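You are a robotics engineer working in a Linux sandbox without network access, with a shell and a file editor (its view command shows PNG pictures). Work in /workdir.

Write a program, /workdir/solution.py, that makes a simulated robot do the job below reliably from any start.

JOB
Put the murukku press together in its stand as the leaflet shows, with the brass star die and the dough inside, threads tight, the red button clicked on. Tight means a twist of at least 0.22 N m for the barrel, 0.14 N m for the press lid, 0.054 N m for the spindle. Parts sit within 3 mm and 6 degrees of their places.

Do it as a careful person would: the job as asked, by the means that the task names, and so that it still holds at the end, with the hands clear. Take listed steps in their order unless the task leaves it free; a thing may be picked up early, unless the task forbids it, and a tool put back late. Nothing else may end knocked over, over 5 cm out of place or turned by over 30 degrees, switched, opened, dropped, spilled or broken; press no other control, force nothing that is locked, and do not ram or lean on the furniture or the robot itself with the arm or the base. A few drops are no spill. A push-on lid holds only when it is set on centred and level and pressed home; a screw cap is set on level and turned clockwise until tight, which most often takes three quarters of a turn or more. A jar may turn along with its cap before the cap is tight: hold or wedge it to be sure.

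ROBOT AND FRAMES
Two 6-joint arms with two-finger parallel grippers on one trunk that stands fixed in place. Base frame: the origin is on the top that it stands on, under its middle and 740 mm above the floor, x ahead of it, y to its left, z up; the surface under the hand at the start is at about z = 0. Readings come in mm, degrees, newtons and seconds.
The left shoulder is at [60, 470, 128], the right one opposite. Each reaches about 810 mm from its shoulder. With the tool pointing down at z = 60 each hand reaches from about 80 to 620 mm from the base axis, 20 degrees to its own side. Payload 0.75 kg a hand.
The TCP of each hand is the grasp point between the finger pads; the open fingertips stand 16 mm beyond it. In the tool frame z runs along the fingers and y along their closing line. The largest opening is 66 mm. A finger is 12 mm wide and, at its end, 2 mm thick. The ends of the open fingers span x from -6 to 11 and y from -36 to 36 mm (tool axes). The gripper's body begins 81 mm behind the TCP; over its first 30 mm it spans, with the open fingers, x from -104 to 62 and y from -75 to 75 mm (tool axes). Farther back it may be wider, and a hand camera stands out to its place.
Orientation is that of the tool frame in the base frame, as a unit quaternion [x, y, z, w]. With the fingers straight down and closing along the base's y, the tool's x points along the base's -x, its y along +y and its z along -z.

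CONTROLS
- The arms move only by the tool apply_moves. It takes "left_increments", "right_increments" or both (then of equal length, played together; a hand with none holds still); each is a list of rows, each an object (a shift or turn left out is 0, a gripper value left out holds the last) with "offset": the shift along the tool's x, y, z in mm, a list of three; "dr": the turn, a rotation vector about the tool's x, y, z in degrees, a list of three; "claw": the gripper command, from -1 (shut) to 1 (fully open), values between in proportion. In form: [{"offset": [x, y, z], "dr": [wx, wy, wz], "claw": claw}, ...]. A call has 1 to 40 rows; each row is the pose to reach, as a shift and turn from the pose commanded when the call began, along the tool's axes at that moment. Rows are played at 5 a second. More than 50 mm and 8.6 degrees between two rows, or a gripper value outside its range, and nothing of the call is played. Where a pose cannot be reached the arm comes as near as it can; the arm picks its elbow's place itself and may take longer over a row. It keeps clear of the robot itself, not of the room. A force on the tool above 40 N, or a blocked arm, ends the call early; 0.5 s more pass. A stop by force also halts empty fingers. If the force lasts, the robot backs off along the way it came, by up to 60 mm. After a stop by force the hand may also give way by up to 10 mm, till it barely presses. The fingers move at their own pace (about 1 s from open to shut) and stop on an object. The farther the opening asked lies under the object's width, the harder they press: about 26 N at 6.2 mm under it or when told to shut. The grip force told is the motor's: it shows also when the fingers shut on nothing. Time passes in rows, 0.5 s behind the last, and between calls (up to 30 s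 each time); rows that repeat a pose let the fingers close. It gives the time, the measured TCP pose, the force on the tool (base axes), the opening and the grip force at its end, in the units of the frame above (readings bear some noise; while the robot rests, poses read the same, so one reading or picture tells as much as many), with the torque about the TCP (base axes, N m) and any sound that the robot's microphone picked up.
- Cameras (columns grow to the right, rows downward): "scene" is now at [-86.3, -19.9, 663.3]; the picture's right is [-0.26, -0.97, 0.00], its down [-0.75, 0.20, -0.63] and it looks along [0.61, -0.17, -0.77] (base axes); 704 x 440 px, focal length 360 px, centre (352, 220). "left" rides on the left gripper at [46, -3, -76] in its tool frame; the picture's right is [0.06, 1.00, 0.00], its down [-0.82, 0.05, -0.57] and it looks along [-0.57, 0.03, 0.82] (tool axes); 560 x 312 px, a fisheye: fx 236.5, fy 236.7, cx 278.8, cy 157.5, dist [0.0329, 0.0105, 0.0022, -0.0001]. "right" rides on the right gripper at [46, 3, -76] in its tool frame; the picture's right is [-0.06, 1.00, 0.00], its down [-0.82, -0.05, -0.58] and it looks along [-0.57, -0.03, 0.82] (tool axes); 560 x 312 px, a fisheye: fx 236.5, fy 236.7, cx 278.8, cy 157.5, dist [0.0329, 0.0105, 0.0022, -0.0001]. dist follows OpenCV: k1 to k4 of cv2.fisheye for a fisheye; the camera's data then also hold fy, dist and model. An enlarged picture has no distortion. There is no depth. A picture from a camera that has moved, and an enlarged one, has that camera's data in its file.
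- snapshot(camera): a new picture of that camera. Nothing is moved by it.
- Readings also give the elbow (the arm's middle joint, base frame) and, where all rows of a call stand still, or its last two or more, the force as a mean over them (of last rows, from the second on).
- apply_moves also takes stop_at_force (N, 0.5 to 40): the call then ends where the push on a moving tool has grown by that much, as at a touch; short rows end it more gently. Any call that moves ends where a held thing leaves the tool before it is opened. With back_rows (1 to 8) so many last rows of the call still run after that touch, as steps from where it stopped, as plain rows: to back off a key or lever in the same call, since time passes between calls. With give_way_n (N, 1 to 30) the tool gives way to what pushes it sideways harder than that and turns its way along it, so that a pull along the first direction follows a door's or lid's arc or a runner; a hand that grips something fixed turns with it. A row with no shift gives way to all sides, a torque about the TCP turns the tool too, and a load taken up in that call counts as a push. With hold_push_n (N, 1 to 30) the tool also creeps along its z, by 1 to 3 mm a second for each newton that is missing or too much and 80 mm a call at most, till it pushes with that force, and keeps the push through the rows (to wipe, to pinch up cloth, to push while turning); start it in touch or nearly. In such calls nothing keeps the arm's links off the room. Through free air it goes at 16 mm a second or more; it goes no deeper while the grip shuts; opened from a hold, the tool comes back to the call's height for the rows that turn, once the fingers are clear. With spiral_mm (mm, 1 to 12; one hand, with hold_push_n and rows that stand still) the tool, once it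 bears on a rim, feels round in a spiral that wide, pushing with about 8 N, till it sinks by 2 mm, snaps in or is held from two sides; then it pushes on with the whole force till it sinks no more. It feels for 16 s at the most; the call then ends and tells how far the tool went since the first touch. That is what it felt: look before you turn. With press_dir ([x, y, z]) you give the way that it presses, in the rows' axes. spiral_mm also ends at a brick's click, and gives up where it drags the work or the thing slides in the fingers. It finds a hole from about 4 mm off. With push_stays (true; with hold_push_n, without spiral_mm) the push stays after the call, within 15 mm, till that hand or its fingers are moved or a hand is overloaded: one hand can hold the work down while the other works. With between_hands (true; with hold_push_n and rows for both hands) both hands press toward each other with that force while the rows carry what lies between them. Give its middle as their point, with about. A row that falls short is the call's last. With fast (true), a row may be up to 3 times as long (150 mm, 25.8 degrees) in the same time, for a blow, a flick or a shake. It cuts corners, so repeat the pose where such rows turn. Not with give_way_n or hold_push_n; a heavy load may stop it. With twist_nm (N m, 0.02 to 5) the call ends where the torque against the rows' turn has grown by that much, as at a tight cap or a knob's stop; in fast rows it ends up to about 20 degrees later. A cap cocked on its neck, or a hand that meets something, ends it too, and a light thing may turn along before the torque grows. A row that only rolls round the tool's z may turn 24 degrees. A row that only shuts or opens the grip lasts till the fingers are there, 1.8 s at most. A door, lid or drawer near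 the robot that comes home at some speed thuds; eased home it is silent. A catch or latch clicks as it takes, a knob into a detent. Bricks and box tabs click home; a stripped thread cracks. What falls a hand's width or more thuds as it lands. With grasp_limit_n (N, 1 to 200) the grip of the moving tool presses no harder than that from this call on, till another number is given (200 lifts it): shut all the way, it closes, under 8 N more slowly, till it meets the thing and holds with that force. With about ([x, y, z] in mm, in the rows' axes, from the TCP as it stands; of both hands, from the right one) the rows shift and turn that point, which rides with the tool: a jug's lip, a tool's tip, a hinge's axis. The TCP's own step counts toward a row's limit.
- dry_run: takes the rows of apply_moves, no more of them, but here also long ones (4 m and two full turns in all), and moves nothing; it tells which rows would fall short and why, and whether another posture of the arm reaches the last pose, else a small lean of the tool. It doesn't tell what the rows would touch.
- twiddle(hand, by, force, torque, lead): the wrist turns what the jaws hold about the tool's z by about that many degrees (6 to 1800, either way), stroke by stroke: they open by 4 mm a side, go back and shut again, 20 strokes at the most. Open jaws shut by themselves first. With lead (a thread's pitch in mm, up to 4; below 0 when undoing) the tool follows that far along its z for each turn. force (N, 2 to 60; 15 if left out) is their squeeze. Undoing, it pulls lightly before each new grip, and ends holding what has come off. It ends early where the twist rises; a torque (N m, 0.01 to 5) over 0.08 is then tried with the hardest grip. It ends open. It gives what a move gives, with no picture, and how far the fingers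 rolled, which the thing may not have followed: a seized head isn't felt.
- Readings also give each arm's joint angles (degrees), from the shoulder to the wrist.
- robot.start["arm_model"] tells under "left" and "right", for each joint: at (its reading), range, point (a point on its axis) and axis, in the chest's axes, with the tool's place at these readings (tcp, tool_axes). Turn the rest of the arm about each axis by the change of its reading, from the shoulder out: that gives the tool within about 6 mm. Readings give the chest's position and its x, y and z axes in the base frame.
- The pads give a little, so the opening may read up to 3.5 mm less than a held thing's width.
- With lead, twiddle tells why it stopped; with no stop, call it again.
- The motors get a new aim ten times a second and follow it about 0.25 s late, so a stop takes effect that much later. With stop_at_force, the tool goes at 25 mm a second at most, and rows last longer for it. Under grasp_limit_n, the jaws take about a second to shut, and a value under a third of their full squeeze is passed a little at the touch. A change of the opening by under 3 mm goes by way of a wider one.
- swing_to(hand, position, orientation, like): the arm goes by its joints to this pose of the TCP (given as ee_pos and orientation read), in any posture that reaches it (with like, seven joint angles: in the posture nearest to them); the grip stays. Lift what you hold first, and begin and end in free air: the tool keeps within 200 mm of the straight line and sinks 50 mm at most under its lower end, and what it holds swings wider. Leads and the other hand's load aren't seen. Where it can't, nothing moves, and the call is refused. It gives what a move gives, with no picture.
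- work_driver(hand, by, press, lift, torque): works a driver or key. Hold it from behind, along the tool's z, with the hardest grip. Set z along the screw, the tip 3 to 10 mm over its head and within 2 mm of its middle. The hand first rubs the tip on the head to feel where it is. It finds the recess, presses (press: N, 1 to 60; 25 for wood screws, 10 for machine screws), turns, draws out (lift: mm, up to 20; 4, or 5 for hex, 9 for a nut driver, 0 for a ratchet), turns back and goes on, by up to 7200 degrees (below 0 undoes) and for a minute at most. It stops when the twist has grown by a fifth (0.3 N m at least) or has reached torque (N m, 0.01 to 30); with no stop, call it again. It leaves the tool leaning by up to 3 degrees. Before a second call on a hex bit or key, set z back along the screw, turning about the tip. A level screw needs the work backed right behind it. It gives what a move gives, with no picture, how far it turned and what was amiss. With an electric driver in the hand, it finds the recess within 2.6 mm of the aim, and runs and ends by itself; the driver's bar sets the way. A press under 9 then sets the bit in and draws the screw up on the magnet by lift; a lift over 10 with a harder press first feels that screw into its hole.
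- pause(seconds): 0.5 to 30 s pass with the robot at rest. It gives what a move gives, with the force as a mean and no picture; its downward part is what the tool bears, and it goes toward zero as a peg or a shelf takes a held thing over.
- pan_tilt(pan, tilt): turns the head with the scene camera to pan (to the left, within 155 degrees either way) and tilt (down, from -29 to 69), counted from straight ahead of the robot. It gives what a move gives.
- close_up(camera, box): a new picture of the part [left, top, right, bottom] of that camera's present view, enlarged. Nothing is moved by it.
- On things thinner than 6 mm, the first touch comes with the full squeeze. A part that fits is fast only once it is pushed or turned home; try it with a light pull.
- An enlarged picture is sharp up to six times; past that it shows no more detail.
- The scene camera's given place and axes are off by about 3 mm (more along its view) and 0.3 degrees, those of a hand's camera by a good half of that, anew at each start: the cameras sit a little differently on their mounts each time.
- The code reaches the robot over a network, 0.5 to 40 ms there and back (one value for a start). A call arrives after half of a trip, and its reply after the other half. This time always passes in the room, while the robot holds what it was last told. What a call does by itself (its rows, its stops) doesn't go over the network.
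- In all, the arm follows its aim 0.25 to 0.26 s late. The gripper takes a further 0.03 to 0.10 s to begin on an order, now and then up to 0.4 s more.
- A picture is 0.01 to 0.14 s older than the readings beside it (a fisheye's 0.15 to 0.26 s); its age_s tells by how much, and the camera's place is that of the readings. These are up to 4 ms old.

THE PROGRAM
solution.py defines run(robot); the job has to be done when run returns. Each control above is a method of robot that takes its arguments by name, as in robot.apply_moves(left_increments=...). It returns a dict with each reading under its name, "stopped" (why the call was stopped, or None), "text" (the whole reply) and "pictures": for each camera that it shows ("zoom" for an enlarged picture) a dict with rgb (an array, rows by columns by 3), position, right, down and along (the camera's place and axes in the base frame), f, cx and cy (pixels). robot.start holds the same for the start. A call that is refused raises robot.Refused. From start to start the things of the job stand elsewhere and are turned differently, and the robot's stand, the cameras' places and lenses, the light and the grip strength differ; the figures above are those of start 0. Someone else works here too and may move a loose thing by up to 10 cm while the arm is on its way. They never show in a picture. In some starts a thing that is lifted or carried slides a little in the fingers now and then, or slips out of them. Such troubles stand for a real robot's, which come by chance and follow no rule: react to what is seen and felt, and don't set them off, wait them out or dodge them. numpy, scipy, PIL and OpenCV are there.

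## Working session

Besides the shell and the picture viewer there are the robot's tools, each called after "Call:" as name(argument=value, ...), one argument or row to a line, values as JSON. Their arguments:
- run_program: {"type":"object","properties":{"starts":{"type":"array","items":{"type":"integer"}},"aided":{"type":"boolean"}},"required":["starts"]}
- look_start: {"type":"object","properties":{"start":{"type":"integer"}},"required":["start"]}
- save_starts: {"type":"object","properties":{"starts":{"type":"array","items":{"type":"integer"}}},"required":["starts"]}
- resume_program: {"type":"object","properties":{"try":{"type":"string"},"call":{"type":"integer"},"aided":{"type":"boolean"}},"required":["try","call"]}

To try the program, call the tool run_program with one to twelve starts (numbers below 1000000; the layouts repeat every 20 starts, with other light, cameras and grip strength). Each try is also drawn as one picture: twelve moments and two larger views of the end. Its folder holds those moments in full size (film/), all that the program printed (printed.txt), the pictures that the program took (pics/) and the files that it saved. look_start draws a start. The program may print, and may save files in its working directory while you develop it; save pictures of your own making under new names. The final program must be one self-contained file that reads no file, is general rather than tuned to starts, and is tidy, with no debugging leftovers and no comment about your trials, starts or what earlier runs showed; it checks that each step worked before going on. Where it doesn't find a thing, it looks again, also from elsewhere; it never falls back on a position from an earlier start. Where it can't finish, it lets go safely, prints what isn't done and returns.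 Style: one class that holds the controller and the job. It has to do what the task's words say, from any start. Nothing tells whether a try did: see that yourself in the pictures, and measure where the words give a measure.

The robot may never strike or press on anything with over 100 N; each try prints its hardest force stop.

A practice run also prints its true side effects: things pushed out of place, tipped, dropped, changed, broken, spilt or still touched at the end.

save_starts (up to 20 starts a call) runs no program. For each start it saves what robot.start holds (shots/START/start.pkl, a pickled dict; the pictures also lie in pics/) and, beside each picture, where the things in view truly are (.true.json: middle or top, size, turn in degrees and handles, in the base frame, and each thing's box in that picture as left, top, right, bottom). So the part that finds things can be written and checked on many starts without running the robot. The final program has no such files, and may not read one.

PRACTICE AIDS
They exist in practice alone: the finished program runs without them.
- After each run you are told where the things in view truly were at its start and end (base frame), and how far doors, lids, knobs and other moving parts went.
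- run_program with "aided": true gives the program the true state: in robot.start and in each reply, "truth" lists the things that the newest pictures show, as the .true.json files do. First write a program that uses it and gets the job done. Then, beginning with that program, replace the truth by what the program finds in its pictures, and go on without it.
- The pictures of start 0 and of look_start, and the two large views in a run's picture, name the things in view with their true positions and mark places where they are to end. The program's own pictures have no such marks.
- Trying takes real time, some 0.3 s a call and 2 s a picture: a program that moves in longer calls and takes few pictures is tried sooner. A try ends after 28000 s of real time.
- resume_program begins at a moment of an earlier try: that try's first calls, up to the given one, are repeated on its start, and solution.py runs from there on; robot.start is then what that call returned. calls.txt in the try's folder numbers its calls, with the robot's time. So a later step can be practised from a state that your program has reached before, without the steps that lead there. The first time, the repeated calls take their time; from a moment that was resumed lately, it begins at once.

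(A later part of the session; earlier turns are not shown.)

```bash
cd /workdir; sed -n 840,1240p press.py
```

```text
        missing = list(names or (name for name in STEPS if name not in self.built))
        before = {name: self.things.pop(name) for name in missing if name in self.things}
        for name, pose in before.items():
            merit, pose = self.refined(picture, camera, name, pose, self.free_pixels(picture, camera))
            if merit > 0.4:
                self.things[name] = pose
                missing.remove(name)
        for toppled, least in ((False, 0.7), (True, 0.3)):
            found = {}
            while missing:
                for name in missing:
                    if name not in found:
                        found[name] = self.spot(picture, camera, name, (0, *STEPS[name].toppled) if toppled else (0,))
                best = max(missing, key=lambda name: found[name][0])
                if found[best][0] < least:
                    break
                self.things[best] = found[best][1]
                missing.remove(best)
                found = {name: (merit, pose) for name, (merit, pose) in found.items()
                         if pose is None or apart(pose, self.things[best])[0] > 150}
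        self.things.update({name: before[name] for name in missing if name in before})

    def search(self, name):
        """Look for a part from the head, then in its place in the press, then from each hand."""
        self.survey()
        if name not in self.things:
            self.things[name] = self.rest(name)
            self.view(self.nearer_hand(), self.things[name], STEPS[name].hover)
            self.sighted(self.nearer_hand(), name, 3)
        for hand, (y, heading) in itertools.product(SIDE, ((250, 45), (400, 0), (120, 90))):
            if name not in self.things:
                self.clear_for(hand)
                self.travel(hand, shift(300, -y * SIDE[hand], 200) @ pointing(heading * SIDE[hand], 0))
                self.look(hand)
                self.find_parts(self.seen, self.pose(hand) @ self.arms[hand].mount, [name])
        if name not in self.things:
            raise Trouble(f"the {name} is not in sight")

    def view(self, hand, pose, height):
        """Take a hand to where its camera looks steeply down on a place from well over that height."""
        outward = np.degrees(np.arctan2(*(pose[:3, 3] - shoulder(hand))[1::-1]))
        self.clear_for(hand)
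        self.travel(hand, self.leaned(hand, shift(*pose[:3, 3] + (height + 55) * UP) @ pointing(outward, -10), PINCH))

    def sighted(self, hand, name, loose):
        """Whether a look shows the part about where it is thought to be; if not, that thought is given up."""
        try:
            self.look(hand, name, loose)
        except Trouble:
            return False
        return True

    def look_round(self, hand, name, pose):
        """Look for a part near a pose at which the hand's camera has just missed it."""
        camera = self.pose(hand) @ self.arms[hand].mount
        around = pose[:3, 3] + list(itertools.product((-70, 70), (-70, 70), (0, 30)))
        self.find_parts(self.close_picture(hand, camera, around), camera, [name])
        self.dead_ends.append((name, pose))

    def ground(self, points):
        """The height of what lies fixed under each point."""
        heights = np.zeros(len(points))
        for name in ("board", "mat", "pedestal", "stand"):
            if name in self.things:
                local = carry(inv(self.things[name]), points) * [1, 1, 0]
                for solid in SHAPES[name]:
                    low, high = solid.corners[:, 2].min(), solid.corners[:, 2].max()
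                    over = inside([SimpleNamespace(**{**vars(solid), "hole": False})], local + (low + high) / 2 * UP)
                    heights[over] = self.things[name][2, 3] + (low if solid.hole else high)
        return heights if "board" in self.things else heights + BOARD_TOP

    def resting(self, picture, camera, name, attitude, pixel):
        """The pose of a part that rests in that attitude with the middle of its colour seen at the pixel."""
        middle, body = carry(attitude, CORES[name].mean(0)), carry(attitude, np.vstack([SKINS[name], CORES[name]]))
        z = middle[2] - body[:, 2].min() + BOARD_TOP
        for _ in range(3):
            foot = at_height(picture, camera, pixel, z) - middle
            z += (self.ground(body + foot) - (body + foot)[:, 2]).max()
        return shift(*at_height(picture, camera, pixel, z) - middle) @ attitude

    def free_pixels(self, picture, camera):
        """Where a picture is not taken up by things that are already known."""
        free = np.ones(picture["rgb"].shape[:2], np.uint8)
        for name, pose in self.things.items():
            for solid in SHAPES[name] if name not in ("board", "mat", "pedestal", "stand") else ():
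                corners = carry(pose, solid.corners)
                if not solid.hole and (carry(inv(camera), corners)[:, 2] > 20).all():
                    outline = np.clip(outline_of(picture, camera, corners), -1e4, 1e4).astype(np.int32)
                    cv2.fillConvexPoly(free, outline, 0)
        return cv2.erode(free, np.ones((5, 5), np.uint8))

    def spot(self, picture, camera, name, tilts):
        """How well a part is met where it fits the picture best, tipped by one of the tilts, and its pose there."""
        free, size = self.free_pixels(picture, camera), np.ptp(CORES[name], axis=0).max()
        patches = (tint(picture, COLOURS[name]) * free > 0.5).astype(np.uint8)
        _, _, boxes, centres = cv2.connectedComponentsWithStats(cv2.morphologyEx(patches, cv2.MORPH_OPEN, np.ones((3, 3))))
        found = []
        for (left, top, width, height, area), centre in zip(boxes[1:], centres[1:]):
            place = at_height(picture, camera, centre, BOARD_TOP)
            scale = picture["f"] / np.linalg.norm(place - camera[:3, 3])
            if area < 0.04 * (size * scale) ** 2 or max(width, height) > 250 * scale or not 0 < place[0] < 750:
                continue
            pace = max(3, int(size * scale / 20))
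            moves = np.mgrid[left - 2 * pace:left + width + 2 * pace:pace, top - 2 * pace:top + height + 2 * pace:pace]
            moves = moves.reshape(2, -1).T - centre
            for attitude in attitudes(name, tilts):
                pose = self.resting(picture, camera, name, attitude, centre)
                merit = slide_over(picture, camera, name, pose, moves, free)
                found.append((merit.max(), attitude, centre + moves[merit.argmax()]))
        fits = [self.refined(picture, camera, name, self.resting(picture, camera, name, attitude, pixel), free)
                for _, attitude, pixel in sorted(found, key=lambda one: -one[0])[:4]]
        return max(fits, key=lambda one: one[0], default=(0.0, None))

    def refined(self, picture, camera, name, pose, free):
        """A part's pose fitted to the picture, with its merit; poses that a close look has refuted count less."""
        middle, upright = CORES[name].mean(0), tilt_of(pose) < 3
        link = unknown(pose @ shift(*middle), (4, 4, 0.1), (0, 0, 8)) if upright else unknown(pose @ shift(*middle), 3, 8)
        bodies = {name: (SHAPES[name], [link, shift(*-middle)])}
        screens = [(SHAPES[other], [place], 1.0) for other, place in self.things.items() if other != "board"]
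        met, _ = fit_edges([picture], [camera], bodies, screens, (4, 3, 2, 2, 1.5, 1))[name]
        pose = product(bodies[name][1])
        refuted = sum(other == name and np.abs(carry(place, SKINS[name]).mean(0) - carry(pose, SKINS[name]).mean(0)).max() < 12
                      and place[:3, 2] @ pose[:3, 2] > 0.97 for other, place in self.dead_ends)
        merit = met * slide_over(picture, camera, name, pose, np.zeros((1, 2)), free)[0]
        return merit * (1 if upright else 0.85) * 0.6 ** refuted, pose

    # ------------------------------------------------------------ looking with a hand

    def wide_picture(self, camera):
        return dict(self.robot.snapshot(camera=camera)["pictures"][camera])

    def close_picture(self, camera, pose, points):
        """An enlarged picture round the points from a camera that stands at pose."""
        lens = self.lenses[camera]
        height, width = lens["rgb"].shape[:2]
        pixels = np.clip(project(lens, pose, points), 0, [width, height])
        middle = (pixels.min(0) + pixels.max(0)) / 2
        half = np.maximum((pixels.max(0) - pixels.min(0)) / 2 + 0.03 * lens["f"], 0.1 * lens["f"])
        frame = np.r_[np.maximum(middle - half, 0), np.minimum(middle + half, [width, height])]
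        return dict(self.robot.close_up(camera=camera, box=[int(v) for v in frame])["pictures"]["zoom"])

    def calibrate_mount(self, hand):
        """Find how the camera sits on the hand from the outline of its own fingers."""
        arm = self.arms[hand]
        outline = finger_outline(arm.opening)
        picture = self.close_picture(hand, arm.mount, np.array([[3, -45, 10], [3, 45, 10], [-20, 0, -20.0]]))
        edges = visible_edges(picture, arm.mount, outline, np.eye(4))
        found, _ = best_move(picture, arm.mount, [edges], np.eye(4), leeway(2.5, 0))
        mount = unknown(arm.mount, 2.0, 0.2)
        mount.pose = inv(found) @ arm.mount
        met, _ = fit_edges([picture], [mount], {"fingers": (outline, [])}, [], (2, 1.5, 1, 1, 0.6, 0.6))["fingers"]
        if met > 0.6:
            arm.mount = mount.pose
        return met > 0.6

    def look(self, hand, focus=None, loose=0.0, wide=True, slid=0.3):
        """Find the hand's true pose, that of the focus and that of the held part from the hand's camera.

        The focus may be loose mm off its known place, the held part slid mm off its known grip.
        """
        arm, tool = self.arms[hand], self.belief(hand)
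        eye = [tool, arm.mount]
        bodies = {name: (SHAPES[name], self.loose_pose(name, loose if name == focus else None))
                  for name in self.things if name != "leaflet"}
        screens = [(SHAPES["leaflet"], [self.things["leaflet"]], 8.0), (fingers(arm.opening), [tool], 1.2)]
        load = [(SHAPES[arm.held], [tool, arm.grip], 1.0 + slid)] if arm.held else []
        pictures = []
        if wide:
            pictures.append(self.wide_picture(hand))
            self.shake_down(pictures[0], eye, tool, bodies, screens + load)
            fit_edges(pictures, eye, bodies, screens + load, (4, 3, 2, 2))
        if focus:
            subject = carry(self.things[focus], self.telling_points(focus))
            if arm.held:
                subject = np.vstack([subject, carry(tool.pose @ arm.grip, self.telling_points(arm.held, True))])
            pictures.append(self.close_picture(hand, product(eye), subject))
        press = [(*body, 0.0) for name, body in bodies.items() if name in self.built]
        if arm.held:
            held = self.fit_grip(hand, pictures[-1], tool, screens + press, slid)
            load = [(*held[arm.held], 1.0)]
        if focus and loose:
            self.shake_down(pictures[-1], eye, bodies[focus][1][0], {focus: bodies[focus]}, screens + load + press)
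        elif not wide:
            self.shake_down(pictures[-1], eye, tool, bodies, screens + load)
        if arm.held:
            bodies.update(held)
        met = fit_edges(pictures, eye, bodies, screens, (2, 1.5, 1.2, 1, 0.8, 0.6, 0.6))
        self.seen, self.met = pictures[-1], met
        if focus in STEPS and focus not in self.built and met[focus][0] < 0.55:
            del self.things[focus]
            raise Trouble(f"the {focus} is not where it was")
        if arm.held and met[arm.held][0] < 0.5:
            raise Trouble(f"the {arm.held} has shifted in the fingers")
        self.learn(hand, tool)
        if focus and loose:
            self.things[focus] = product(bodies[focus][1])
        if arm.held:
            arm.grip = product(held[arm.held][1][1:])

    def fit_grip(self, hand, picture, tool, screens, slid):
        """The held part as a body to be fitted; a wider slide counts only where it meets the picture clearly better."""
        arm, best = self.arms[hand], (-1.0, None)
        for mm in (slid, 3.0, 8.0):
            pinch = unknown(shift(*PINCH), (mm, 0.4, mm), 0.5 + mm * np.array([1, 2, 1]))
            chain = [tool.pose, pinch, shift(*-PINCH) @ arm.grip]
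            eye, body = [tool.pose @ arm.mount], {arm.held: (SHAPES[arm.held], chain)}
            self.shake_down(picture, eye, pinch, body, screens)
            met, _ = fit_edges([picture], eye, body, screens, (1.5, 1, 0.6))[arm.held]
            if met > best[0] + 0.15:
                best = met, {arm.held: (SHAPES[arm.held], [tool, *chain[1:]])}
            if best[0] > 0.75:
                break
        return best[1]

    @staticmethod
    def shake_down(picture, eye, link, bodies, screens):
        """Search one unknown link, in the eye's chain or in the bodies', over all its leeway."""
        camera, poses = product(eye), {name: product(chain) for name, (_, chain) in bodies.items()}
        blinds = [(shape, product(chain), margin) for shape, chain, margin in screens]
        edges = [visible_edges(picture, camera, shape, poses[name], blinds + [
            (bodies[other][0], poses[other], -0.15) for other in bodies if other != name], spacing=7.0)
            for name, (shape, _) in bodies.items()]
        chain = eye if link is eye[0] else next(iter(bodies.values()))[1]
        frame = product(chain[:[id(one) for one in chain].index(id(link)) + 1])
        move, _ = best_move(picture, camera, edges, frame, 1.3 * link.spread)
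        link.pose = link.pose @ inv(frame) @ (inv(move) if chain is eye else move) @ frame

    def loose_pose(self, name, loose):
        """A thing's pose as a chain to be fitted; without loose it serves as a landmark."""
        pose, middle = self.things[name], SKINS[name].mean(0) * [0, 0, 1]
        if loose:
            spin = 2 * loose if name in ("cup", "crank") else 0
            return [unknown(pose @ shift(*middle), loose, (1.5 * loose, 1.5 * loose, spin)), shift(*-middle)]
        if loose == 0 or name in self.built:
            return [unknown(pose, 0.2, (0.1, 0.1, 0.5))]
        if tilt_of(pose) > 1:
            return [unknown(pose, 1.5, 3)]
        return [unknown(pose, (1, 1, 0.1), (0, 0, 0.2 if name == "board" else 2))]

    @staticmethod
    def telling_points(name, held=False):
        """The part of a thing that a close look should take in."""
        points = SKINS[name]
        if name == "stand":
            return points[points[:, 2] > 20]
        if name == "crank":
            return points[points[:, 0] < 30]
        return points if held else points[points[:, 2] > points[:, 2].max() - 40]

    def find_flats(self, hand):
        """Find how the spindle's hexagon is turned in the picture just taken."""
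        shape, spin = SHAPES["spindle"], unknown(np.eye(4), 0.2, (0, 0, 18))
        eye, bodies = [self.pose(hand) @ self.arms[hand].mount], {"flats": (shape[3:4], [self.things["spindle"], spin])}
        screens = [(shape[4:], [self.things["spindle"]], 0.3), (fingers(self.arms[hand].opening), [self.pose(hand)], 1.2)]
        self.shake_down(self.seen, eye, spin, bodies, screens)
        self.met = fit_edges([self.seen], eye, bodies, screens, (0.6, 0.4, 0.4, 0.3))
        self.things["spindle"] = self.things["spindle"] @ turn(2, yaw_of(spin.pose))

    # ------------------------------------------------------------ planning

    def strain(self, hand, pose):
        """What a pose costs the arm; infinite where it is out of reach."""
        joints = self.reading(hand, pose)
        room = np.minimum(joints - JOINT_LOW, JOINT_HIGH - joints)
        if room.min() < 0:
            return np.inf
        return np.maximum(1 - room / [10, 10, 15, 80, 10, 50], 0).sum() + (joints[3] / 60) ** 2 + (joints[5] / 150) ** 2

    def floor(self, points):
        """The height of the board or the table under each point, erring on the high side."""
        if "board" not in self.things:
            return np.full(len(points), BOARD_TOP)
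        return BOARD_TOP * inside(SHAPES["board"], carry(inv(self.things["board"]), points) * [1, 1, 0] - UP, 6.0)

    @staticmethod
    def obstacles(things):
        return np.vstack([np.zeros((0, 3))] + [carry(pose, SKINS[name]) for name, pose in things.items()
                                               if name not in ("board", "mat")])

    def clearance(self, hand, pose, opening, points, load=None):
        """Roughly the gap in mm from the hand, with its forearm and its load, to the points and the floor."""
        forearm = link_frames(hand, joints_for(hand, pose))[3]
        parts = [(solid, pose) for solid in fingers(round(opening)) + PALM] + [(FOREARM, forearm)]
        if load:
            parts.append((WRAPS[load[0]], pose @ load[1]))
        gap = 30.0
        for k, (solid, frame) in enumerate(parts):
            corners = carry(frame, solid.corners)
            near = points[((points > corners.min(0) - 30) & (points < corners.max(0) + 30)).all(1)]
            if len(near):
                gap = min(gap, (carry(inv(frame), near) @ solid.planes[:, :3].T + solid.planes[:, 3]).max(1).min())
            if corners[:, 2].min() < BOARD_TOP + 35:
                height = (corners[:, 2] - self.floor(corners)).min()
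                gap = min(gap, 4 * height + 10 if k < 2 else height - 3)
        return gap

    def raised(self, hand, pose, z):
        """The pose lifted to at least z, and drawn in as far as the reach demands."""
        pose = shift(0, 0, max(z - pose[2, 3], 0)) @ pose
        inward = shoulder(hand) - (pose[:3, 3] - 200 * pose[:3, 2])
        inward = shift(*(5 * inward[:2] / np.linalg.norm(inward[:2])))
        for _ in range(60):
            if self.reading(hand, pose)[2] > JOINT_LOW[2]:
                break
            pose = inward @ pose
        return pose

    def leaned(self, hand, pose, point):
        """The pose leaned away from the shoulder about a point of the tool, as far as the reach demands."""
        pivot = carry(pose, point)
        outward = np.degrees(np.arctan2(*(pivot - shoulder(hand))[1::-1]))
        nudge = shift(*pivot) @ turn(2, outward) @ turn(1, -0.5) @ turn(2, -outward) @ shift(*-pivot)
        for _ in range(60):
            if self.reading(hand, pose)[2] > JOINT_LOW[2] - 4:
                break
            pose = nudge @ pose
        return pose

    def travel(self, hand, goal, opening=None):
        """Go to the goal on the lowest arc that clears everything."""
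        arm, start, points = self.arms[hand], self.pose(hand), self.obstacles(self.things)
        load = (arm.held, arm.grip) if arm.held else None
        width, best = max(arm.opening, opening or 0), (-np.inf, None)
        for z in np.arange(min(start[2, 3], goal[2, 3], 390), 400, 25):
            ends = [joints_for(hand, self.raised(hand, pose, z)) for pose in (start, goal)]
            count = 2 + int(np.abs(ends[1] - ends[0]) @ LEVER / 45)
            arc = [tool_pose(hand, joints) for joints in np.linspace(*ends, count)]
            gap = min(self.clearance(hand, pose, width, points, load) for pose in arc)
            if gap > best[0] + 1:
                best = gap, arc
            if gap >= 20:
                break
        self.move(hand, *best[1], goal, opening=opening)

    def cheapest(self, hand, name, choices, opening, sweep=0.0):
        """Of (tool pose, part pose) choices for gripping or releasing, the cheapest: its cost and its index.

        The arm has to be able to turn the part by sweep degrees to either side.
        """
        others = self.obstacles({other: pose for other, pose in self.things.items() if other != name})
        strains = [self.strain(hand, tool) for tool, _ in choices]
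        best = np.inf, None
        for k in np.argsort(strains):
            if strains[k] >= best[0]:
                break
            tool, place = choices[k]
            backed, points = tool @ shift(0, 0, -45), np.vstack([others, carry(place, SKINS[name])])
            swept = [place @ turn(2, angle) @ inv(place) @ tool for angle in (-sweep, sweep) if angle]
            cost = max(self.strain(hand, pose) for pose in (tool, backed, shift(0, 0, 25) @ tool, *swept))
            if cost < best[0]:
                gap = min(self.clearance(hand, pose, opening, points) for pose in (tool, backed))
                if gap > 1:
                    best = min(best, (cost + 3 * max(1 - gap / 12, 0), k), key=lambda one: one[0])
        return best

    def plan_carry(self, name, source, places, grasp, pitches):
        """The cheapest way for one hand to take a part from source to one of the places."""
        best, opening = SimpleNamespace(cost=np.inf), self.gape(grasp.width)
        tips = np.vstack([finger.corners[:4] for finger in fingers(round(opening))])
        for pitch, hand in itertools.product(sorted(pitches, key=lambda pitch: abs(pitch - 10)), SIDE):
            slant = (abs(pitch - 10) / 25) ** 2
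            for sides in [[side] for side in grasp.sides] if len(grasp.sides) < 3 or grasp.site[0, 3] else [grasp.sides]:
                if slant >= best.cost:
                    break
                tools = [source @ grasp.site @ pointing(side, pitch) @ shift(*-PINCH) for side in sides]
                lows = [(carry(tool, tips)[:, 2] - self.floor(carry(tool, tips))).min() for tool in tools]
                tools = [shift(0, 0, np.clip(1 - low, 0, 6)) @ tool for tool, low in zip(tools, lows)]
                taking, k = self.cheapest(hand, name, [(tool, source) for tool in tools], opening)
                if slant + taking < best.cost:
                    grip = inv(tools[k]) @ source
                    setting, k = self.cheapest(hand, name, [(place @ inv(grip), place) for place in places], opening - 8,
                                               FIRST_TURN / 2 * (name == "spindle"))
                    if slant + taking + setting < best.cost:
                        best = SimpleNamespace(cost=slant + taking + setting, hand=hand, grip=grip, place=places[k],
                                               width=grasp.width)
        return best

    @staticmethod
    def gape(width):
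        return min(width + 22, 66)

    def rest(self, name):
        """Where a part lies when it has been put in, before it is screwed down."""
        frame = self.things["stand"] @ shift(0, 0, STEPS[name].rest)
        return frame @ turn(2, yaw_of(inv(frame) @ self.things["spindle"])) if name == "crank" else frame

    def places_aside(self, name):
        """Poses for a part on a free patch of the board, as near to both arms as there is one."""
        if name == "spindle":
            return [self.things["holder"] @ shift(0, 0, 28) @ turn(2, yaw) for yaw in ANY]
        others = {other: pose for other, pose in self.things.items() if other != name}
        points = np.vstack([self.obstacles(others), carry(self.things["mat"], SKINS["mat"])])
        spots = carry(self.things["board"], np.mgrid[-160:100:20, -300:300:20, 0:1].reshape(3, -1).T)
        room = np.array([np.linalg.norm((points - spot)[:, :2], axis=1).min() for spot in spots])
        room[self.ground(spots) > BOARD_TOP + 1] = 0
        far = np.max([np.linalg.norm(spots - shoulder(hand), axis=1) for hand in SIDE], axis=0)
        spot = spots[np.argmin(far + 8 * np.maximum(75 - room, 0))]
        centre = shift(-32 if name == "crank" else 0)
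        return [shift(*spot) @ turn(2, yaw) @ centre for yaw in ANY]

    def plan_bringing(self, name):
```

```bash
cd /workdir; sed -n 1240,1620p press.py; cat dev/hooks.py; cat dev/sol_dev.py
```

```text
    def plan_bringing(self, name):
        """The plan that takes a part to its place; where that is awkward, one that first stands it up elsewhere."""
        how, source = STEPS[name], self.things[name]
        places = [self.rest(name) @ shift(0, 0, how.hover) @ turn(2, yaw) for yaw in how.turns]
        pitches = range(0, how.steepest + 1, 10)
        plan = self.plan_carry(name, source, places, how.grasp, pitches)
        if plan.cost > 7:
            aside = self.places_aside(name)
            if name == "crank":
                costs = np.array([self.plan_carry(name, place, places, how.grasp, pitches).cost for place in aside[::2]])
                aside = [place for place, cost in zip(aside[::2], costs) if cost <= costs.min() + 1.5]
            relays = [self.plan_carry(name, source, aside, grasp, range(-60, 61, 10)) for grasp in (how.righting, how.grasp) if grasp]
            relay = min(relays, key=lambda one: one.cost)
            if relay.cost < np.inf and (plan.cost == np.inf or apart(source, relay.place)[0] > 80):
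                return relay, False
        if plan.cost == np.inf:
            raise Trouble(f"there is no way to grip the {name}")
        return plan, True

    # ------------------------------------------------------------ handling

    def park(self, hand):
        if not self.arms[hand].parked:
            self.travel(hand, shift(300, -480 * SIDE[hand], 240) @ pointing(0, 10), opening=None if self.arms[hand].held else 66)
            self.arms[hand].parked = True

    def clear_for(self, hand):
        self.park(next(other for other in SIDE if other != hand))

    def nearer_hand(self):
        return min(SIDE, key=lambda hand: np.linalg.norm(self.things["stand"][:3, 3] - shoulder(hand)))

    def take(self, name, plan):
        """Pick a part up, going by sight."""
        hand, arm, was = plan.hand, self.arms[plan.hand], self.things[name]
        site = carry(inv(plan.grip), PINCH)

        def grasp(back):
            change = self.things[name] @ inv(was)
            tool = (change if tilt_of(change) > 6 else turn(2, yaw_of(change))) @ was @ inv(plan.grip)
            return shift(*carry(self.things[name], site) - carry(tool, PINCH)) @ tool @ shift(0, 0, -back)

        between_fingers = carry(plan.grip, SKINS[name])
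        depth = PINCH[2] - between_fingers[np.abs(between_fingers[:, 0] - PINCH[0]) < 25, 2].min()
        self.clear_for(hand)
        self.travel(hand, grasp(depth + 45), opening=self.gape(plan.width))
        if not self.sighted(hand, name, 3):
            self.look_round(hand, name, was)
            raise Trouble(f"the {name} is not where it was")
        self.move(hand, grasp(depth + 14), speed=15)
        self.look(hand, name, loose=1.5 * (tilt_of(was) > 3), wide=False)
        for _ in range(5):
            self.move(hand, grasp(0), speed=8)
            self.look(hand, name, wide=False)
            if np.abs(carry(inv(self.pose(hand)) @ grasp(0), PINCH) - PINCH).max() < 1.6:
                break
        if depth < 0:
            self.bear(hand, 2)
        self.jaws(hand, 0, grasp_limit_n=STEPS[name].squeeze)
        if not -4.5 < arm.opening - plan.width < 2.5:
            raise Trouble(f"the fingers missed the {name}")
        arm.held, arm.width, arm.grip = name, arm.opening, inv(self.pose(hand)) @ self.things.pop(name)
        arm.grip = shift(0, -carry(arm.grip, site)[1], 0) @ arm.grip
        self.move(hand, self.leaned(hand, shift(0, 0, 35) @ self.pose(hand), PINCH), speed=12)

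    def bring(self, hand, place, onto):
        """Carry the held part to a little over a place, and see how it lies in the fingers."""
        tool = place @ inv(self.arms[hand].grip)
        self.travel(hand, self.raised(hand, tool, tool[2, 3] + 22))
        self.look(hand, onto, slid=2)

    def held_miss(self, hand, onto, goal):
        """How far the held part's foot is seen to lie beside and above the goal."""
        self.look(hand, onto, wide=onto is None)
        miss = (self.pose(hand) @ self.arms[hand].grip - goal)[:3, 3]
        return np.hypot(*miss[:2]), miss[2]

    def aim(self, hand, onto, goal, within=1.2, tries=3):
        """Bring the held part to the goal by sight; tells whether it got there."""
        arm = self.arms[hand]
        for _ in range(tries):
            self.move(hand, goal @ inv(arm.grip), speed=8)
            self.settle(hand, goal @ inv(arm.grip), arm.grip[:3, 3], within=0.7 * within, tries=5)
            beside, above = self.held_miss(hand, onto, goal)
            if beside < within and abs(above) < 2.5:
                return True
        return False

    def feed(self, hand, onto, place, hover, down, sunk, within=2.0):
        """Lower the held part into an opening, and try again from above while it lands on the rim."""
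        arm = self.arms[hand]
        for _ in range(16):
            self.aim(hand, onto, shift(0, 0, hover) @ place, tries=2)
            self.move(hand, shift(0, 0, down) @ place @ inv(arm.grip), speed=max(3, (hover - down) / 6), touch=True)
            if down < 5:
                self.bear(hand, 2)
            beside, above = self.held_miss(hand, onto, place)
            if above < sunk and beside < within:
                return
        raise Trouble(f"the {arm.held} does not go into the {onto}")

    def let_go(self, hand, lands=None):
        """Open the fingers and draw back; a held part is taken to land at that height."""
        arm = self.arms[hand]
        if (np.abs(arm.slack) > STICTION + 0.3).any():
            self.bear(hand, 0)
        if arm.held:
            pose = self.things[arm.held] = self.pose(hand) @ arm.grip
            pose[2, 3] = pose[2, 3] if lands is None else lands
        arm.held = None
        self.jaws(hand, min(arm.opening + 15, 66))
        self.move(hand, self.leaned(hand, self.pose(hand) @ shift(0, 0, -45), PINCH), speed=12)

    def set_aside(self, hand, place=None):
        """Stand the held part up on the board, or in its holder."""
        arm = self.arms[hand]
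        name = arm.held
        if place is None:
            places = self.places_aside(name)
            _, k = self.cheapest(hand, name, [(place @ inv(arm.grip), place) for place in places], arm.opening + 14)
            place = places[k or 0]
        if name == "spindle":
            self.bring(hand, place, "holder")
            self.feed(hand, "holder", shift(0, 0, -28) @ place, 28, 10, 18, 3.0)
        else:
            self.bring(hand, place, None)
            self.move(hand, shift(0, 0, 5) @ place @ inv(arm.grip), speed=8)
            self.look(hand)
            self.move(hand, shift(0, 0, -2) @ place @ inv(arm.grip), speed=3, touch=True)
            self.bear(hand, 2)
        self.let_go(hand, BOARD_TOP)
        self.look(hand, name, loose=3)

    # ------------------------------------------------------------ the steps

    def put_in(self, name):
        """Carry a part to its place in the press and leave it there; returns the hand that did."""
        how = STEPS[name]
        for _ in range(3):
            plan, direct = self.plan_bringing(name)
            self.take(name, plan)
            if direct:
                break
            self.set_aside(plan.hand, plan.place)
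        else:
            raise Trouble(f"the {name} does not get within reach")
        hand, place = plan.hand, shift(0, 0, -how.hover) @ plan.place @ turn(2, FIRST_TURN / 2 * (name == "spindle"))
        self.bring(hand, shift(0, 0, how.hover) @ place, how.onto)
        if name == "star die":
            self.hold_over_cup(hand, plan.place)
        else:
            self.feed(hand, how.onto, place, how.hover, how.down, how.sunk, 3.5 if name in ("dough", "piston") else 2.0)
        if name == "spindle":
            self.start_thread(hand, place)
        elif name == "crank":
            self.seat_crank(hand, place)
        elif name == "button":
            self.click_button(hand, place)
        self.let_go(hand, place[2, 3])
        return hand

    def hold_over_cup(self, hand, place):
        """Hold the die in the middle of the cup's mouth, with the fingertips just clear of the rim."""
        arm = self.arms[hand]
        tips = carry(place @ inv(arm.grip), fingers(arm.opening)[0].corners[:4])[:, 2].min()
        rim = self.things["cup"][2, 3] + 24
        if not self.aim(hand, "cup", shift(0, 0, max(rim + 2 - tips, -3)) @ place, 1.0, 8):
            raise Trouble("the die does not come to lie over the cup")

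    def twist_held(self, hand, place, degrees, force):
        """Turn the held part clockwise about the upright through its place, bearing down on it."""
        arm = self.arms[hand]
        now = self.pose(hand) @ arm.grip
        goal = shift(*place[:2, 3], now[2, 3] - 1) @ turn(2, yaw_of(now) - degrees)
        self.move(hand, goal @ inv(arm.grip), speed=3, touch=True)
        self.bear(hand, force)

    def start_thread(self, hand, place):
        """Turn the spindle in till it stands by itself, as a light pull shows."""
        for _ in range(4):
            self.twist_held(hand, place, FIRST_TURN / 4, 2)
            self.look(hand, "lid", wide=False)
        _, before = self.held_miss(hand, "lid", place)
        self.bear(hand, -3)
        _, after = self.held_miss(hand, "lid", place)
        if after - before > 3:
            raise Trouble("the spindle's thread has not caught")
        self.bear(hand, 0)

    def seat_crank(self, hand, place):
        """Work the crank down over the spindle's hexagon and push it home."""
        arm = self.arms[hand]
        for offset in (0, 0, 7, -7, 0, 14, -14, 21, -21, 28, 0, 7, -7, 0):
            goal = place @ turn(2, offset)
            self.aim(hand, "spindle", shift(0, 0, 14) @ goal, 1.0, 2)
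            self.move(hand, shift(0, 0, 6) @ goal @ inv(arm.grip), speed=3, touch=True)
            self.bear(hand, 3)
            if self.held_miss(hand, "spindle", place)[1] < 8:
                for force in (4, 6, 8):
                    self.bear(hand, force)
                if self.held_miss(hand, "spindle", place)[1] < 3:
                    return
        raise Trouble("the crank does not go onto the hexagon")

    def click_button(self, hand, place):
        """Press the button down on its pin till it clicks."""
        for force in (3, 5, 7, 9, 11, 13, 15):
            self.bear(hand, force)
            if "snap" in self.reply["text"] or "click" in self.reply["text"]:
                return
        if self.held_miss(hand, "spindle", place)[1] > 2:
            raise Trouble("the button does not click on")

    def over(self, hand, name, roll, back=0.0):
        """The tool's pose for turning a threaded part, upright as far as the reach allows."""
        how = THREADS[name]
        point = self.things[name][:3, 3] + (how.height + back) * UP
        outward = np.degrees(np.arctan2(*(point - shoulder(hand))[1::-1]))
        tool = shift(*point) @ pointing(outward, 0) @ shift(0, 0, -how.depth)
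        return self.leaned(hand, tool, how.depth * UP) @ turn(2, roll)

    def screw(self, name):
        """Screw a part down stroke by stroke till it is tight; returns the hand that did."""
        how, hand = THREADS[name], self.nearer_hand()
        arm, clear = self.arms[hand], SKINS[name][:, 2].max() - how.height - how.depth + 32
        self.things[name] = self.seat(name)
        self.clear_for(hand)
        self.travel(hand, self.over(hand, name, 0, clear), opening=how.opening)
        self.look(hand, name)
        self.move(hand, self.over(hand, name, 0, clear / 2), speed=10)
        self.look(hand, name, wide=False)
        self.move(hand, self.over(hand, name, 0), speed=8)
        for _ in range(int(1.5 * how.travel / how.pitch) + 4):
            self.roll(hand, -150 - self.rolled(hand))
            for _ in range(4):
                self.look(hand, name, wide=False)
                if self.settle(hand, self.over(hand, name, -150), how.depth * UP, 1.6, 3.0, 0):
                    break
                self.settle(hand, self.over(hand, name, -150), how.depth * UP, 0.9, 2.5, 4)
            self.jaws(hand, 0, grasp_limit_n=200)
            tight = self.stroke(hand, name)
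            self.jaws(hand, how.opening)
            if tight:
                self.turned[name] = 360 * how.travel / how.pitch
            self.things[name] = self.seat(name)
            if tight:
                break
        self.move(hand, self.over(hand, name, self.rolled(hand), clear), speed=10)
        self.roll(hand, -self.rolled(hand))
        if not tight:
            self.turned[name] = 0.0
            self.things[name] = self.seat(name)
            self.sighted(hand, name, 3)
            raise Trouble(f"the {name} does not get tight")
        return hand

    def stroke(self, hand, name):
        """Turn the gripped part on; where it has run home, add twist by small steps. Tells whether it is tight."""
        how, start, tight = THREADS[name], self.rolled(hand), False
        while not tight and self.rolled(hand) < 120:
            if not self.roll(hand, 140 - self.rolled(hand), 8.0, twist_nm=how.stop):
                break
            for _ in range(24):
                self.send(hand, [{"dr": [0, 0, 0.8]}] * 3)
                tight = self.reply[hand + "_torque"][2] > how.tight
                if tight:
                    break
        self.turned[name] += self.rolled(hand) - start
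        return tight

    def sits(self, name):
        """Whether a part, as last seen, is in its place in the press."""
        middle, pose = SKINS[name].mean(0) * [0, 0, 1], self.things[name]
        miss = carry(pose, middle) - carry(self.seat(name), middle)
        self.miss = miss, tilt_of(pose)
        return np.hypot(*miss[:2]) < 3.5 and -6 < miss[2] < 3.5 and tilt_of(pose) < STEPS[name].lean

    def seat(self, name):
        """Where a part should be by now, going by how far it has been screwed down."""
        how = THREADS.get(name)
        return self.rest(name) @ shift(0, 0, -min(how.pitch * self.turned[name] / 360, how.travel) if how else 0)

    def check(self, hand, name):
        """See that a part sits in its place, at need with a second look from farther off."""
        expected = self.seat(name) @ turn(2, yaw_of(inv(self.seat(name)) @ self.things[name]))
        for again in (False, True):
            self.things[name] = expected
            if again:
                self.move(hand, self.leaned(hand, shift(0, 0, 25) @ self.pose(hand) @ shift(-20), PINCH), speed=12)
            if self.sighted(hand, name, 2) and self.sits(name):
                self.things[name] = self.seat(name) @ turn(2, yaw_of(inv(self.seat(name)) @ self.things[name]))
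                return
        raise Trouble(f"the {name} does not sit right")

    def fit(self, name):
        """Do the leaflet's step for one part."""
        if name not in self.things:
            self.search(name)
        if not self.sits(name) and self.turned.get(name, 0) < 90:
            self.check(self.put_in(name), name)
        if name in THREADS:
            hand = self.screw(name)
            self.check(hand, name)
        if name == "spindle":
            self.find_flats(hand)
        self.built.append(name)

    def recover(self):
        """After a trouble, put down what is still held and get the hands clear."""
        for hand, arm in self.arms.items():
            if arm.held and arm.opening > arm.width - 4:
                self.move(hand, self.leaned(hand, shift(0, 0, 30) @ self.pose(hand), PINCH), speed=10)
                self.set_aside(hand)
            elif not arm.parked:
                arm.held = None
                self.let_go(hand)

    def attempt(self, action, *arguments):
        """Do something, over again after each trouble; tells whether it got done."""
        for tried in range(6):
            try:
                if tried:
                    self.recover()
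                action(*arguments)
                return True
            except (Trouble, self.robot.Refused) as trouble:
                print(trouble)
        return False

    def prepare(self):
        for hand in SIDE:
            self.park(hand)
            self.calibrate_mount(hand)
        self.survey()
        for hand in SIDE:
            self.look(hand)

    def finish(self):
        self.recover()
        for hand in SIDE:
            self.park(hand)

    def run(self):
        if self.attempt(self.prepare):
            for name in STEPS:
                if not self.attempt(self.fit, name):
                    break
        self.attempt(self.finish)
        left = [name for name in STEPS if name not in self.built]
        print("Not done: " + ", ".join(left) if left else "The press is put together.")


def run(robot):
    PressAssembler(robot).run()
"""development helpers: overlays, logging, truth"""
import sys,time,pickle,json; sys.path.insert(0,'/workdir')
import numpy as np, cv2, press
from press import *
from PIL import Image
np.set_printoptions(precision=1,suppress=True,linewidth=200)
NAME={'die cup':'cup','dough roll':'dough','press crank':'crank','press lid':'lid','end button':'button','iron stand':'stand','press board':'board'}
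def overlay(picture,eye,bodies,screens):
    cam=product(eye);img=picture['rgb'].copy();poses={n:product(c) for n,(s,c) in bodies.items()}
    for k,(n,(s,c)) in enumerate(bodies.items()):
        oth=[(bodies[o][0],poses[o],-.15) for o in bodies if o!=n]+[(a,product(b),m) for a,b,m in screens]
        P,D=visible_edges(picture,cam,s,poses[n],oth,spacing=6)
        for u in project(picture,cam,P):cv2.circle(img,(int(u[0]*16),int(u[1]*16)),12,(0,255,255) if len(c)>1 else (255,0,255),-1,cv2.LINE_AA,4)
    return img
STATE={'n':0,'save':True,'last':None}
_fit=press.fit_edges
def fit_logged(pictures,eye,bodies,screens,reaches):
    out=_fit(pictures,eye,bodies,screens,reaches);STATE['last']=(pictures,eye,bodies,screens);return out
press.fit_edges=fit_logged
def dump(tag=''):
    pictures,eye,bodies,screens=STATE['last'];STATE['n']+=1
    for k,p in enumerate(pictures):
        Image.fromarray(overlay(p,eye,bodies,screens)).save(f"v{STATE['n']:03d}{'abc'[k]}.jpg",quality=92)
    pickle.dump(([{a:b for a,b in p.items() if isinstance(a,str) and a not in('smooth','colours','tints')} for p in pictures],product(eye),{n:product(c) for n,(s,c) in bodies.items()},[(s,product(c),m) for s,c,m in screens]),open(f"v{STATE['n']:03d}.pkl",'wb'))
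    return STATE['n']
def things_from_truth(tr):
    out={}
    for t in tr:
        n=NAME.get(t['name'],t['name']);P=shift(t['centre'][0],t['centre'][1],t['foot_top_z'][0])@turn(2,t['yaw'])
        if n=='crank':P=P@shift(-31.8)
        if n=='leaflet':P=shift(t['centre'][0],t['centre'][1],12)
        if n=='board':
            P=shift(t['centre'][0]-65,t['centre'][1],12);out['mat']=P@shift(-100,-150);out['holder']=P@shift(20,-250);out['leaflet']=P@shift(233,200)
        out[n]=P
    return out
def fmt(P): return f"[{P[0,3]:.1f} {P[1,3]:.1f} {P[2,3]:.1f}] tilt {np.degrees(P[0,2]):.1f},{np.degrees(P[1,2]):.1f} yaw {yaw_of(P):.0f}"
def sheet(ims,cols,name='tmp/a.png',scale=1):
    ims=[np.array(Image.open(i).convert('RGB')) if isinstance(i,str) else i for i in ims]
    h=max(i.shape[0] for i in ims);w=max(i.shape[1] for i in ims);W=np.zeros((h*-(-len(ims)//cols),w*cols,3),np.uint8)
    for k,i in enumerate(ims):W[k//cols*h:k//cols*h+i.shape[0],k%cols*w:k%cols*w+i.shape[1]]=i
    if scale!=1:W=cv2.resize(W,None,fx=scale,fy=scale,interpolation=cv2.INTER_AREA)
    Image.fromarray(W).save('/workdir/'+name)

import os
LOOKS=sys.stdout
if '/workdir'!=os.getcwd():sys.stdout=open('log.txt','w',buffering=1);LOOKS=open('looks.txt','w')
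class Counter:
    def __init__(s,robot):s.r=robot;s.n=0;s.start=robot.start;s.Refused=robot.Refused;s.truth={t['name']:t for t in robot.start.get('truth',[])};s.log=open('replies.txt','w')
    def __getattr__(s,k):
        f=getattr(s.r,k)
        def g(**kw):
            s.n+=1;r=f(**kw)
            for t in r.get('truth') or []:s.truth[t['name']]=t
            if k not in('snapshot','close_up'):print(s.n,k,{a:(len(b) if 'incr' in a else b) for a,b in kw.items()},r['text'],file=s.log,flush=True)
            return r
        return g
LIMIT=[5,1300];LENIENT=["dough","star die","piston"]
RNAME={v:k for k,v in NAME.items()}
import traceback
class Dev(PressAssembler):
    """logs what the job does"""
    def __init__(self,robot):
        super().__init__(Counter(robot));self.t0=time.process_time()
    def true(self,n):
        t=self.robot.truth.get(RNAME.get(n,n));return f"T{t['centre'][:2]} z{t['foot_top_z']} y{t['yaw']:.0f} t{t['tilt']}" if t else ''
    def say(self,*a):print(f"c{self.robot.n} t{self.reply['time']:.0f} v{STATE['n']}",*a,flush=True)
    def extra(self):
        t=self.reply['text'].split('\n');k=[i for i,l in enumerate(t) if l.startswith('head pan')]
        k=k[0] if k else len(t)
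        return ' '.join([l[:70] for l in t[:k] if not l.startswith(('left_','right_','chest','time'))][1:]+[l[:70] for l in t[k+1:]])
    def brief(self,h,tag,*names):
        r=self.reply;arm=self.arms[h]
        self.say(tag,f"F{r[h+'_wrist_force']} Mz{r[h+'_torque'][2]} w{r[h+'_gripper_width']}",fmt(self.pose(h)@arm.grip) if arm.held else fmt(self.pose(h)@shift(*PINCH)@turn(1,180)),self.extra(),*[n+':'+self.true(n) for n in names])
    def look(self,hand,focus=None,*a,**k):
        H0=self.pose(hand);arm=self.arms[hand];held=arm.held
        try:return super().look(hand,focus,*a,**k)
        finally:
            H=self.pose(hand);met=getattr(self,'met',{});rest=[(m,c) for n,(m,c) in met.items() if n not in(focus,held)]
            print(f"v{dump()} c{self.robot.n} {hand[0]} {focus} dH {H[:3,3]-H0[:3,3]} {apart(H,H0)[1]:.1f}d",' '.join(f'{n}:{m:.2f}/{c}' for n,(m,c) in met.items() if n in(focus,held)),
              'rest %.2f'%(sum(m*c for m,c in rest)/(1+sum(c for m,c in rest))),('held '+fmt(H@arm.grip) if held else (fmt(self.things[focus]) if focus in self.things else '')),self.true(held or focus),file=LOOKS,flush=True)
    def overview(self):
        p=super().overview();STATE['n']+=1;Image.fromarray(p['rgb']).save(f"v{STATE['n']:03d}s.jpg",quality=90);pickle.dump(p,open(f"v{STATE['n']:03d}s.pkl",'wb'));return p
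    def survey(self,*a,**k):
        super().survey(*a,**k);self.say('survey',f'cpu {time.process_time()-self.t0:.0f}','stand',fmt(self.things['stand']),self.true('stand'),*[f"| {n} {fmt(self.things[n]) if tilt_of(self.things[n])>1 else self.things[n][:3,3].round()}" if n in self.things else f'| {n} NONE' for n in STEPS if n not in self.built])
    def plan_bringing(self,name,*a,**k):
        plan,direct=super().plan_bringing(name,*a,**k)
        self.say('PLAN',name,'direct' if direct else 'RELAY',f'{plan.cost:.2f}',plan.hand,joints_for(plan.hand,plan.place@inv(plan.grip)).round(),'pitch',round(180-tilt_of(plan.grip)));return plan,direct
    def take(self,name,plan):
        super().take(name,plan);self.brief(plan.hand,'took',name)
    def held_miss(self,hand,*a,**k):
        r=super().held_miss(hand,*a,**k);print('    miss %.1f %.1f'%r[:2],file=LOOKS);return r
    def feed(self,hand,*a,**k):
        try:super().feed(hand,*a,**k)
        finally:self.brief(hand,'fed',self.arms[hand].held)
    def bear(self,hand,force):
        super().bear(hand,force)
        if self.arms[hand].held in('crank','button','spindle'):self.brief(hand,f'  bear {force}')
    def stroke(self,hand,name):
        r=super().stroke(hand,name);self.brief(hand,f'  stroke {self.turned[name]:.0f} {r}',name);return r
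    def check(self,hand,name,*a,**k):
        self.miss=None
        P=self.things[name]
        try:super().check(hand,name,*a,**k)
        except Trouble:
            if name not in LENIENT:raise
            self.say('CHECK FAILED, ignored');self.things[name]=self.seat(name)@turn(2,yaw_of(inv(self.seat(name))@P))
        finally:self.say('CHECK',name,self.miss,self.true(name))
    def fit(self,name):
        try:super().fit(name)
        except Exception as e:
            self.say('TROUBLE',repr(e)[:200],[f'{f.name}:{f.lineno}' for f in traceback.extract_tb(e.__traceback__) if 'press' in f.filename]);raise
    def find_flats(self,hand):
        super().find_flats(hand);dump();self.say('FLATS',self.met,'%.1f'%(yaw_of(self.things['spindle'])%60),self.true('spindle'))
    def look_round(self,hand,name,pose):
        super().look_round(hand,name,pose);self.say('look_round',name,fmt(self.things[name]) if name in self.things else None,self.true(name))
    def attempt(self,action,*a):
        try:return super().attempt(action,*a)
        except TimeoutError:return False
    def recover(self):
        self.troubles=getattr(self,'troubles',0)+1
        if (self.troubles>LIMIT[0] or self.reply['time']>LIMIT[1]) and len(self.built)<10:raise TimeoutError
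        self.say('recover',[(a.held,a.opening) for a in self.arms.values()]);super().recover()
    def run(self):
        try:super().run()
        except BaseException:traceback.print_exc(file=sys.stdout);raise
        finally:self.say('END cpu %.0f'%(time.process_time()-self.t0))
import sys; sys.path.insert(0,'/workdir/dev')
from hooks import *
def run(robot):
    Dev(robot).run()
```

```bash
cd /workdir; cat runs/022_start8/log.txt | cut -c1-330 | sed -n '/PLAN spindle/,$p' | head -80; ls runs/022_start8 | grep -v '^v'
```

```text
c375 t587 v96 PLAN spindle direct 2.25 right [57. 32. 47. -4. 72.  7.] pitch 30
c386 t613 v99 took F[-1.4, 0.6, -4.8] Mz-0.06 w20.6 [422.2 -224.0 45.7] tilt -0.4,0.2 yaw 11  spindle:T[414.0, -223.0] z[45.0, 140.0] y-90 t1
c404 t635 v102   bear 2 F[-8.0, -9.6, 0.0] Mz0.07 w20.6 [400.2 30.9 159.3] tilt -0.1,-0.1 yaw 53 
c405 t635 v103 fed F[-8.0, -9.6, 0.0] Mz0.07 w20.6 [399.8 31.3 159.6] tilt 0.0,0.0 yaw 53  spindle:T[395.0, 30.0] z[159.0, 253.0] y-64 t0
c407 t639 v103   bear 2 F[-1.6, -2.2, 5.7] Mz0.02 w20.6 [400.1 31.4 159.5] tilt -0.2,0.0 yaw 42 
c410 t642 v104   bear 2 F[-3.3, -6.6, 2.7] Mz0.07 w20.6 [400.5 30.3 159.6] tilt -0.2,0.1 yaw 32 
c413 t646 v105   bear 2 F[-1.4, -2.3, 4.6] Mz0.07 w20.6 [401.0 30.6 159.5] tilt -0.2,0.3 yaw 21 
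c416 t650 v106   bear 2 F[2.5, 5.4, 9.9] Mz0.04 w20.6 [402.6 30.8 159.9] tilt -1.1,-0.3 yaw 12 
c419 t653 v108   bear -3 F[-0.8, -1.3, -8.2] Mz-0.11 w20.6 [400.3 31.0 168.2] tilt -0.6,-0.5 yaw 13 
c420 t653 v109 TROUBLE Trouble("the spindle's thread has not caught") ['fit:1539', 'put_in:1393', 'start_thread:1426']
the spindle's thread has not caught
c420 t653 v109 recover [(None, 65.8), ('spindle', 20.6)]
the right arm was stopped in row 2 (right hand): the force on the tool passed its limit at 40 N (the readings are from after the stop); the commanded pose is now the measured one
c422 t657 v109 recover [(None, 65.8), ('spindle', 20.6)]
the right arm was stopped in row 3 (right hand): the force on the tool passed its limit at 40 N (the readings are from after the stop); the commanded pose is now the measured one
c424 t659 v109 recover [(None, 65.8), ('spindle', 20.6)]
the right arm was stopped in row 8 (right hand): the force on the tool passed its limit at 40 N (the readings are from after the stop); the commanded pose is now the measured one
c426 t663 v109 recover [(None, 65.8), ('spindle', 20.6)]
c458 t701 v119 fed F[0.1, 0.9, 2.5] Mz0.03 w20.1 [422.5 -219.1 22.8] tilt -0.7,-0.1 yaw 31 stops so far: 3, the hardest at 40 N spindle:T[415.0, -219.0] z[23.0, 117.0] y-90 t0
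c462 t704 v120 PLAN spindle direct 2.27 right [57. 32. 47. -4. 72.  7.] pitch 30
c469 t715 v123 TROUBLE Trouble('the spindle is not where it was') ['fit:1539', 'put_in:1380', 'take:1293', 'look:1030']
the spindle is not where it was
c469 t715 v123 recover [(None, 65.8), (None, 43.8)]
c480 t724 v124 survey cpu 191 stand [399.1 30.5 12.1] tilt -0.0,-0.0 yaw 30 T[395.0, 30.0] z[12.0, 40.0] y-90 t0 | spindle [ 421. -220.   12.] | crank [ 554. -124.   12.] | button [ 370. -133.   12.]
c480 t724 v124 PLAN spindle direct 2.25 right [57. 32. 47. -4. 72.  7.] pitch 30
c495 t745 v130 took F[-0.2, 0.3, -4.8] Mz0.0 w20.9 [421.7 -221.1 45.6] tilt -0.3,-0.1 yaw 11 stops so far: 3, the hardest at 40 N spindle:T[415.0, -221.0] z[45.0, 139.0] y-87 t1
c508 t762 v133   bear 2 F[2.6, 2.6, 3.5] Mz0.0 w20.9 [396.4 27.2 150.1] tilt 0.4,1.0 yaw 52 stops so far: 3, the hardest at 40 N
c515 t768 v135   bear 2 F[1.7, 2.2, 2.8] Mz-0.04 w20.9 [399.8 30.7 151.8] tilt 0.2,0.3 yaw 52 stops so far: 3, the hardest at 40 N
c516 t768 v136 fed F[1.7, 2.2, 2.8] Mz-0.04 w20.9 [400.7 30.5 152.0] tilt 0.0,-0.3 yaw 52 stops so far: 3, the hardest at 40 N spindle:T[396.0, 30.0] z[150.0, 244.0] y-50 t1
c518 t772 v136   bear 2 F[-2.0, -3.0, -0.1] Mz0.07 w20.9 [399.8 30.6 142.5] tilt 0.3,0.5 yaw 41 stops so far: 3, the hardest at 40 N
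c521 t776 v137   bear 2 F[-8.1, -13.3, -6.6] Mz0.07 w20.9 [399.3 28.5 130.9] tilt 0.5,1.5 yaw 30 stops so far: 3, the hardest at 40 N
c524 t780 v138   bear 2 F[1.4, 0.8, 2.5] Mz0.1 w20.9 [400.0 31.2 123.8] tilt -0.1,0.2 yaw 19 stops so far: 3, the hardest at 40 N
c527 t783 v139   bear 2 F[-2.3, -5.6, -2.0] Mz0.06 w20.9 [399.3 29.7 115.9] tilt 0.4,0.9 yaw 8 stops so far: 3, the hardest at 40 N
c530 t787 v141   bear -3 F[0.5, -0.6, -5.6] Mz0.07 w20.9 [399.8 32.5 123.4] tilt 0.5,0.2 yaw 9 stops so far: 3, the hardest at 40 N
c531 t787 v142 TROUBLE Trouble("the spindle's thread has not caught") ['fit:1539', 'put_in:1393', 'start_thread:1426']
the spindle's thread has not caught
Not done: spindle, crank, button
c531 t787 v142 END cpu 210
calls.txt
film
film.png
log.txt
looks.txt
pics
printed.txt
replies.txt
solution.py
```

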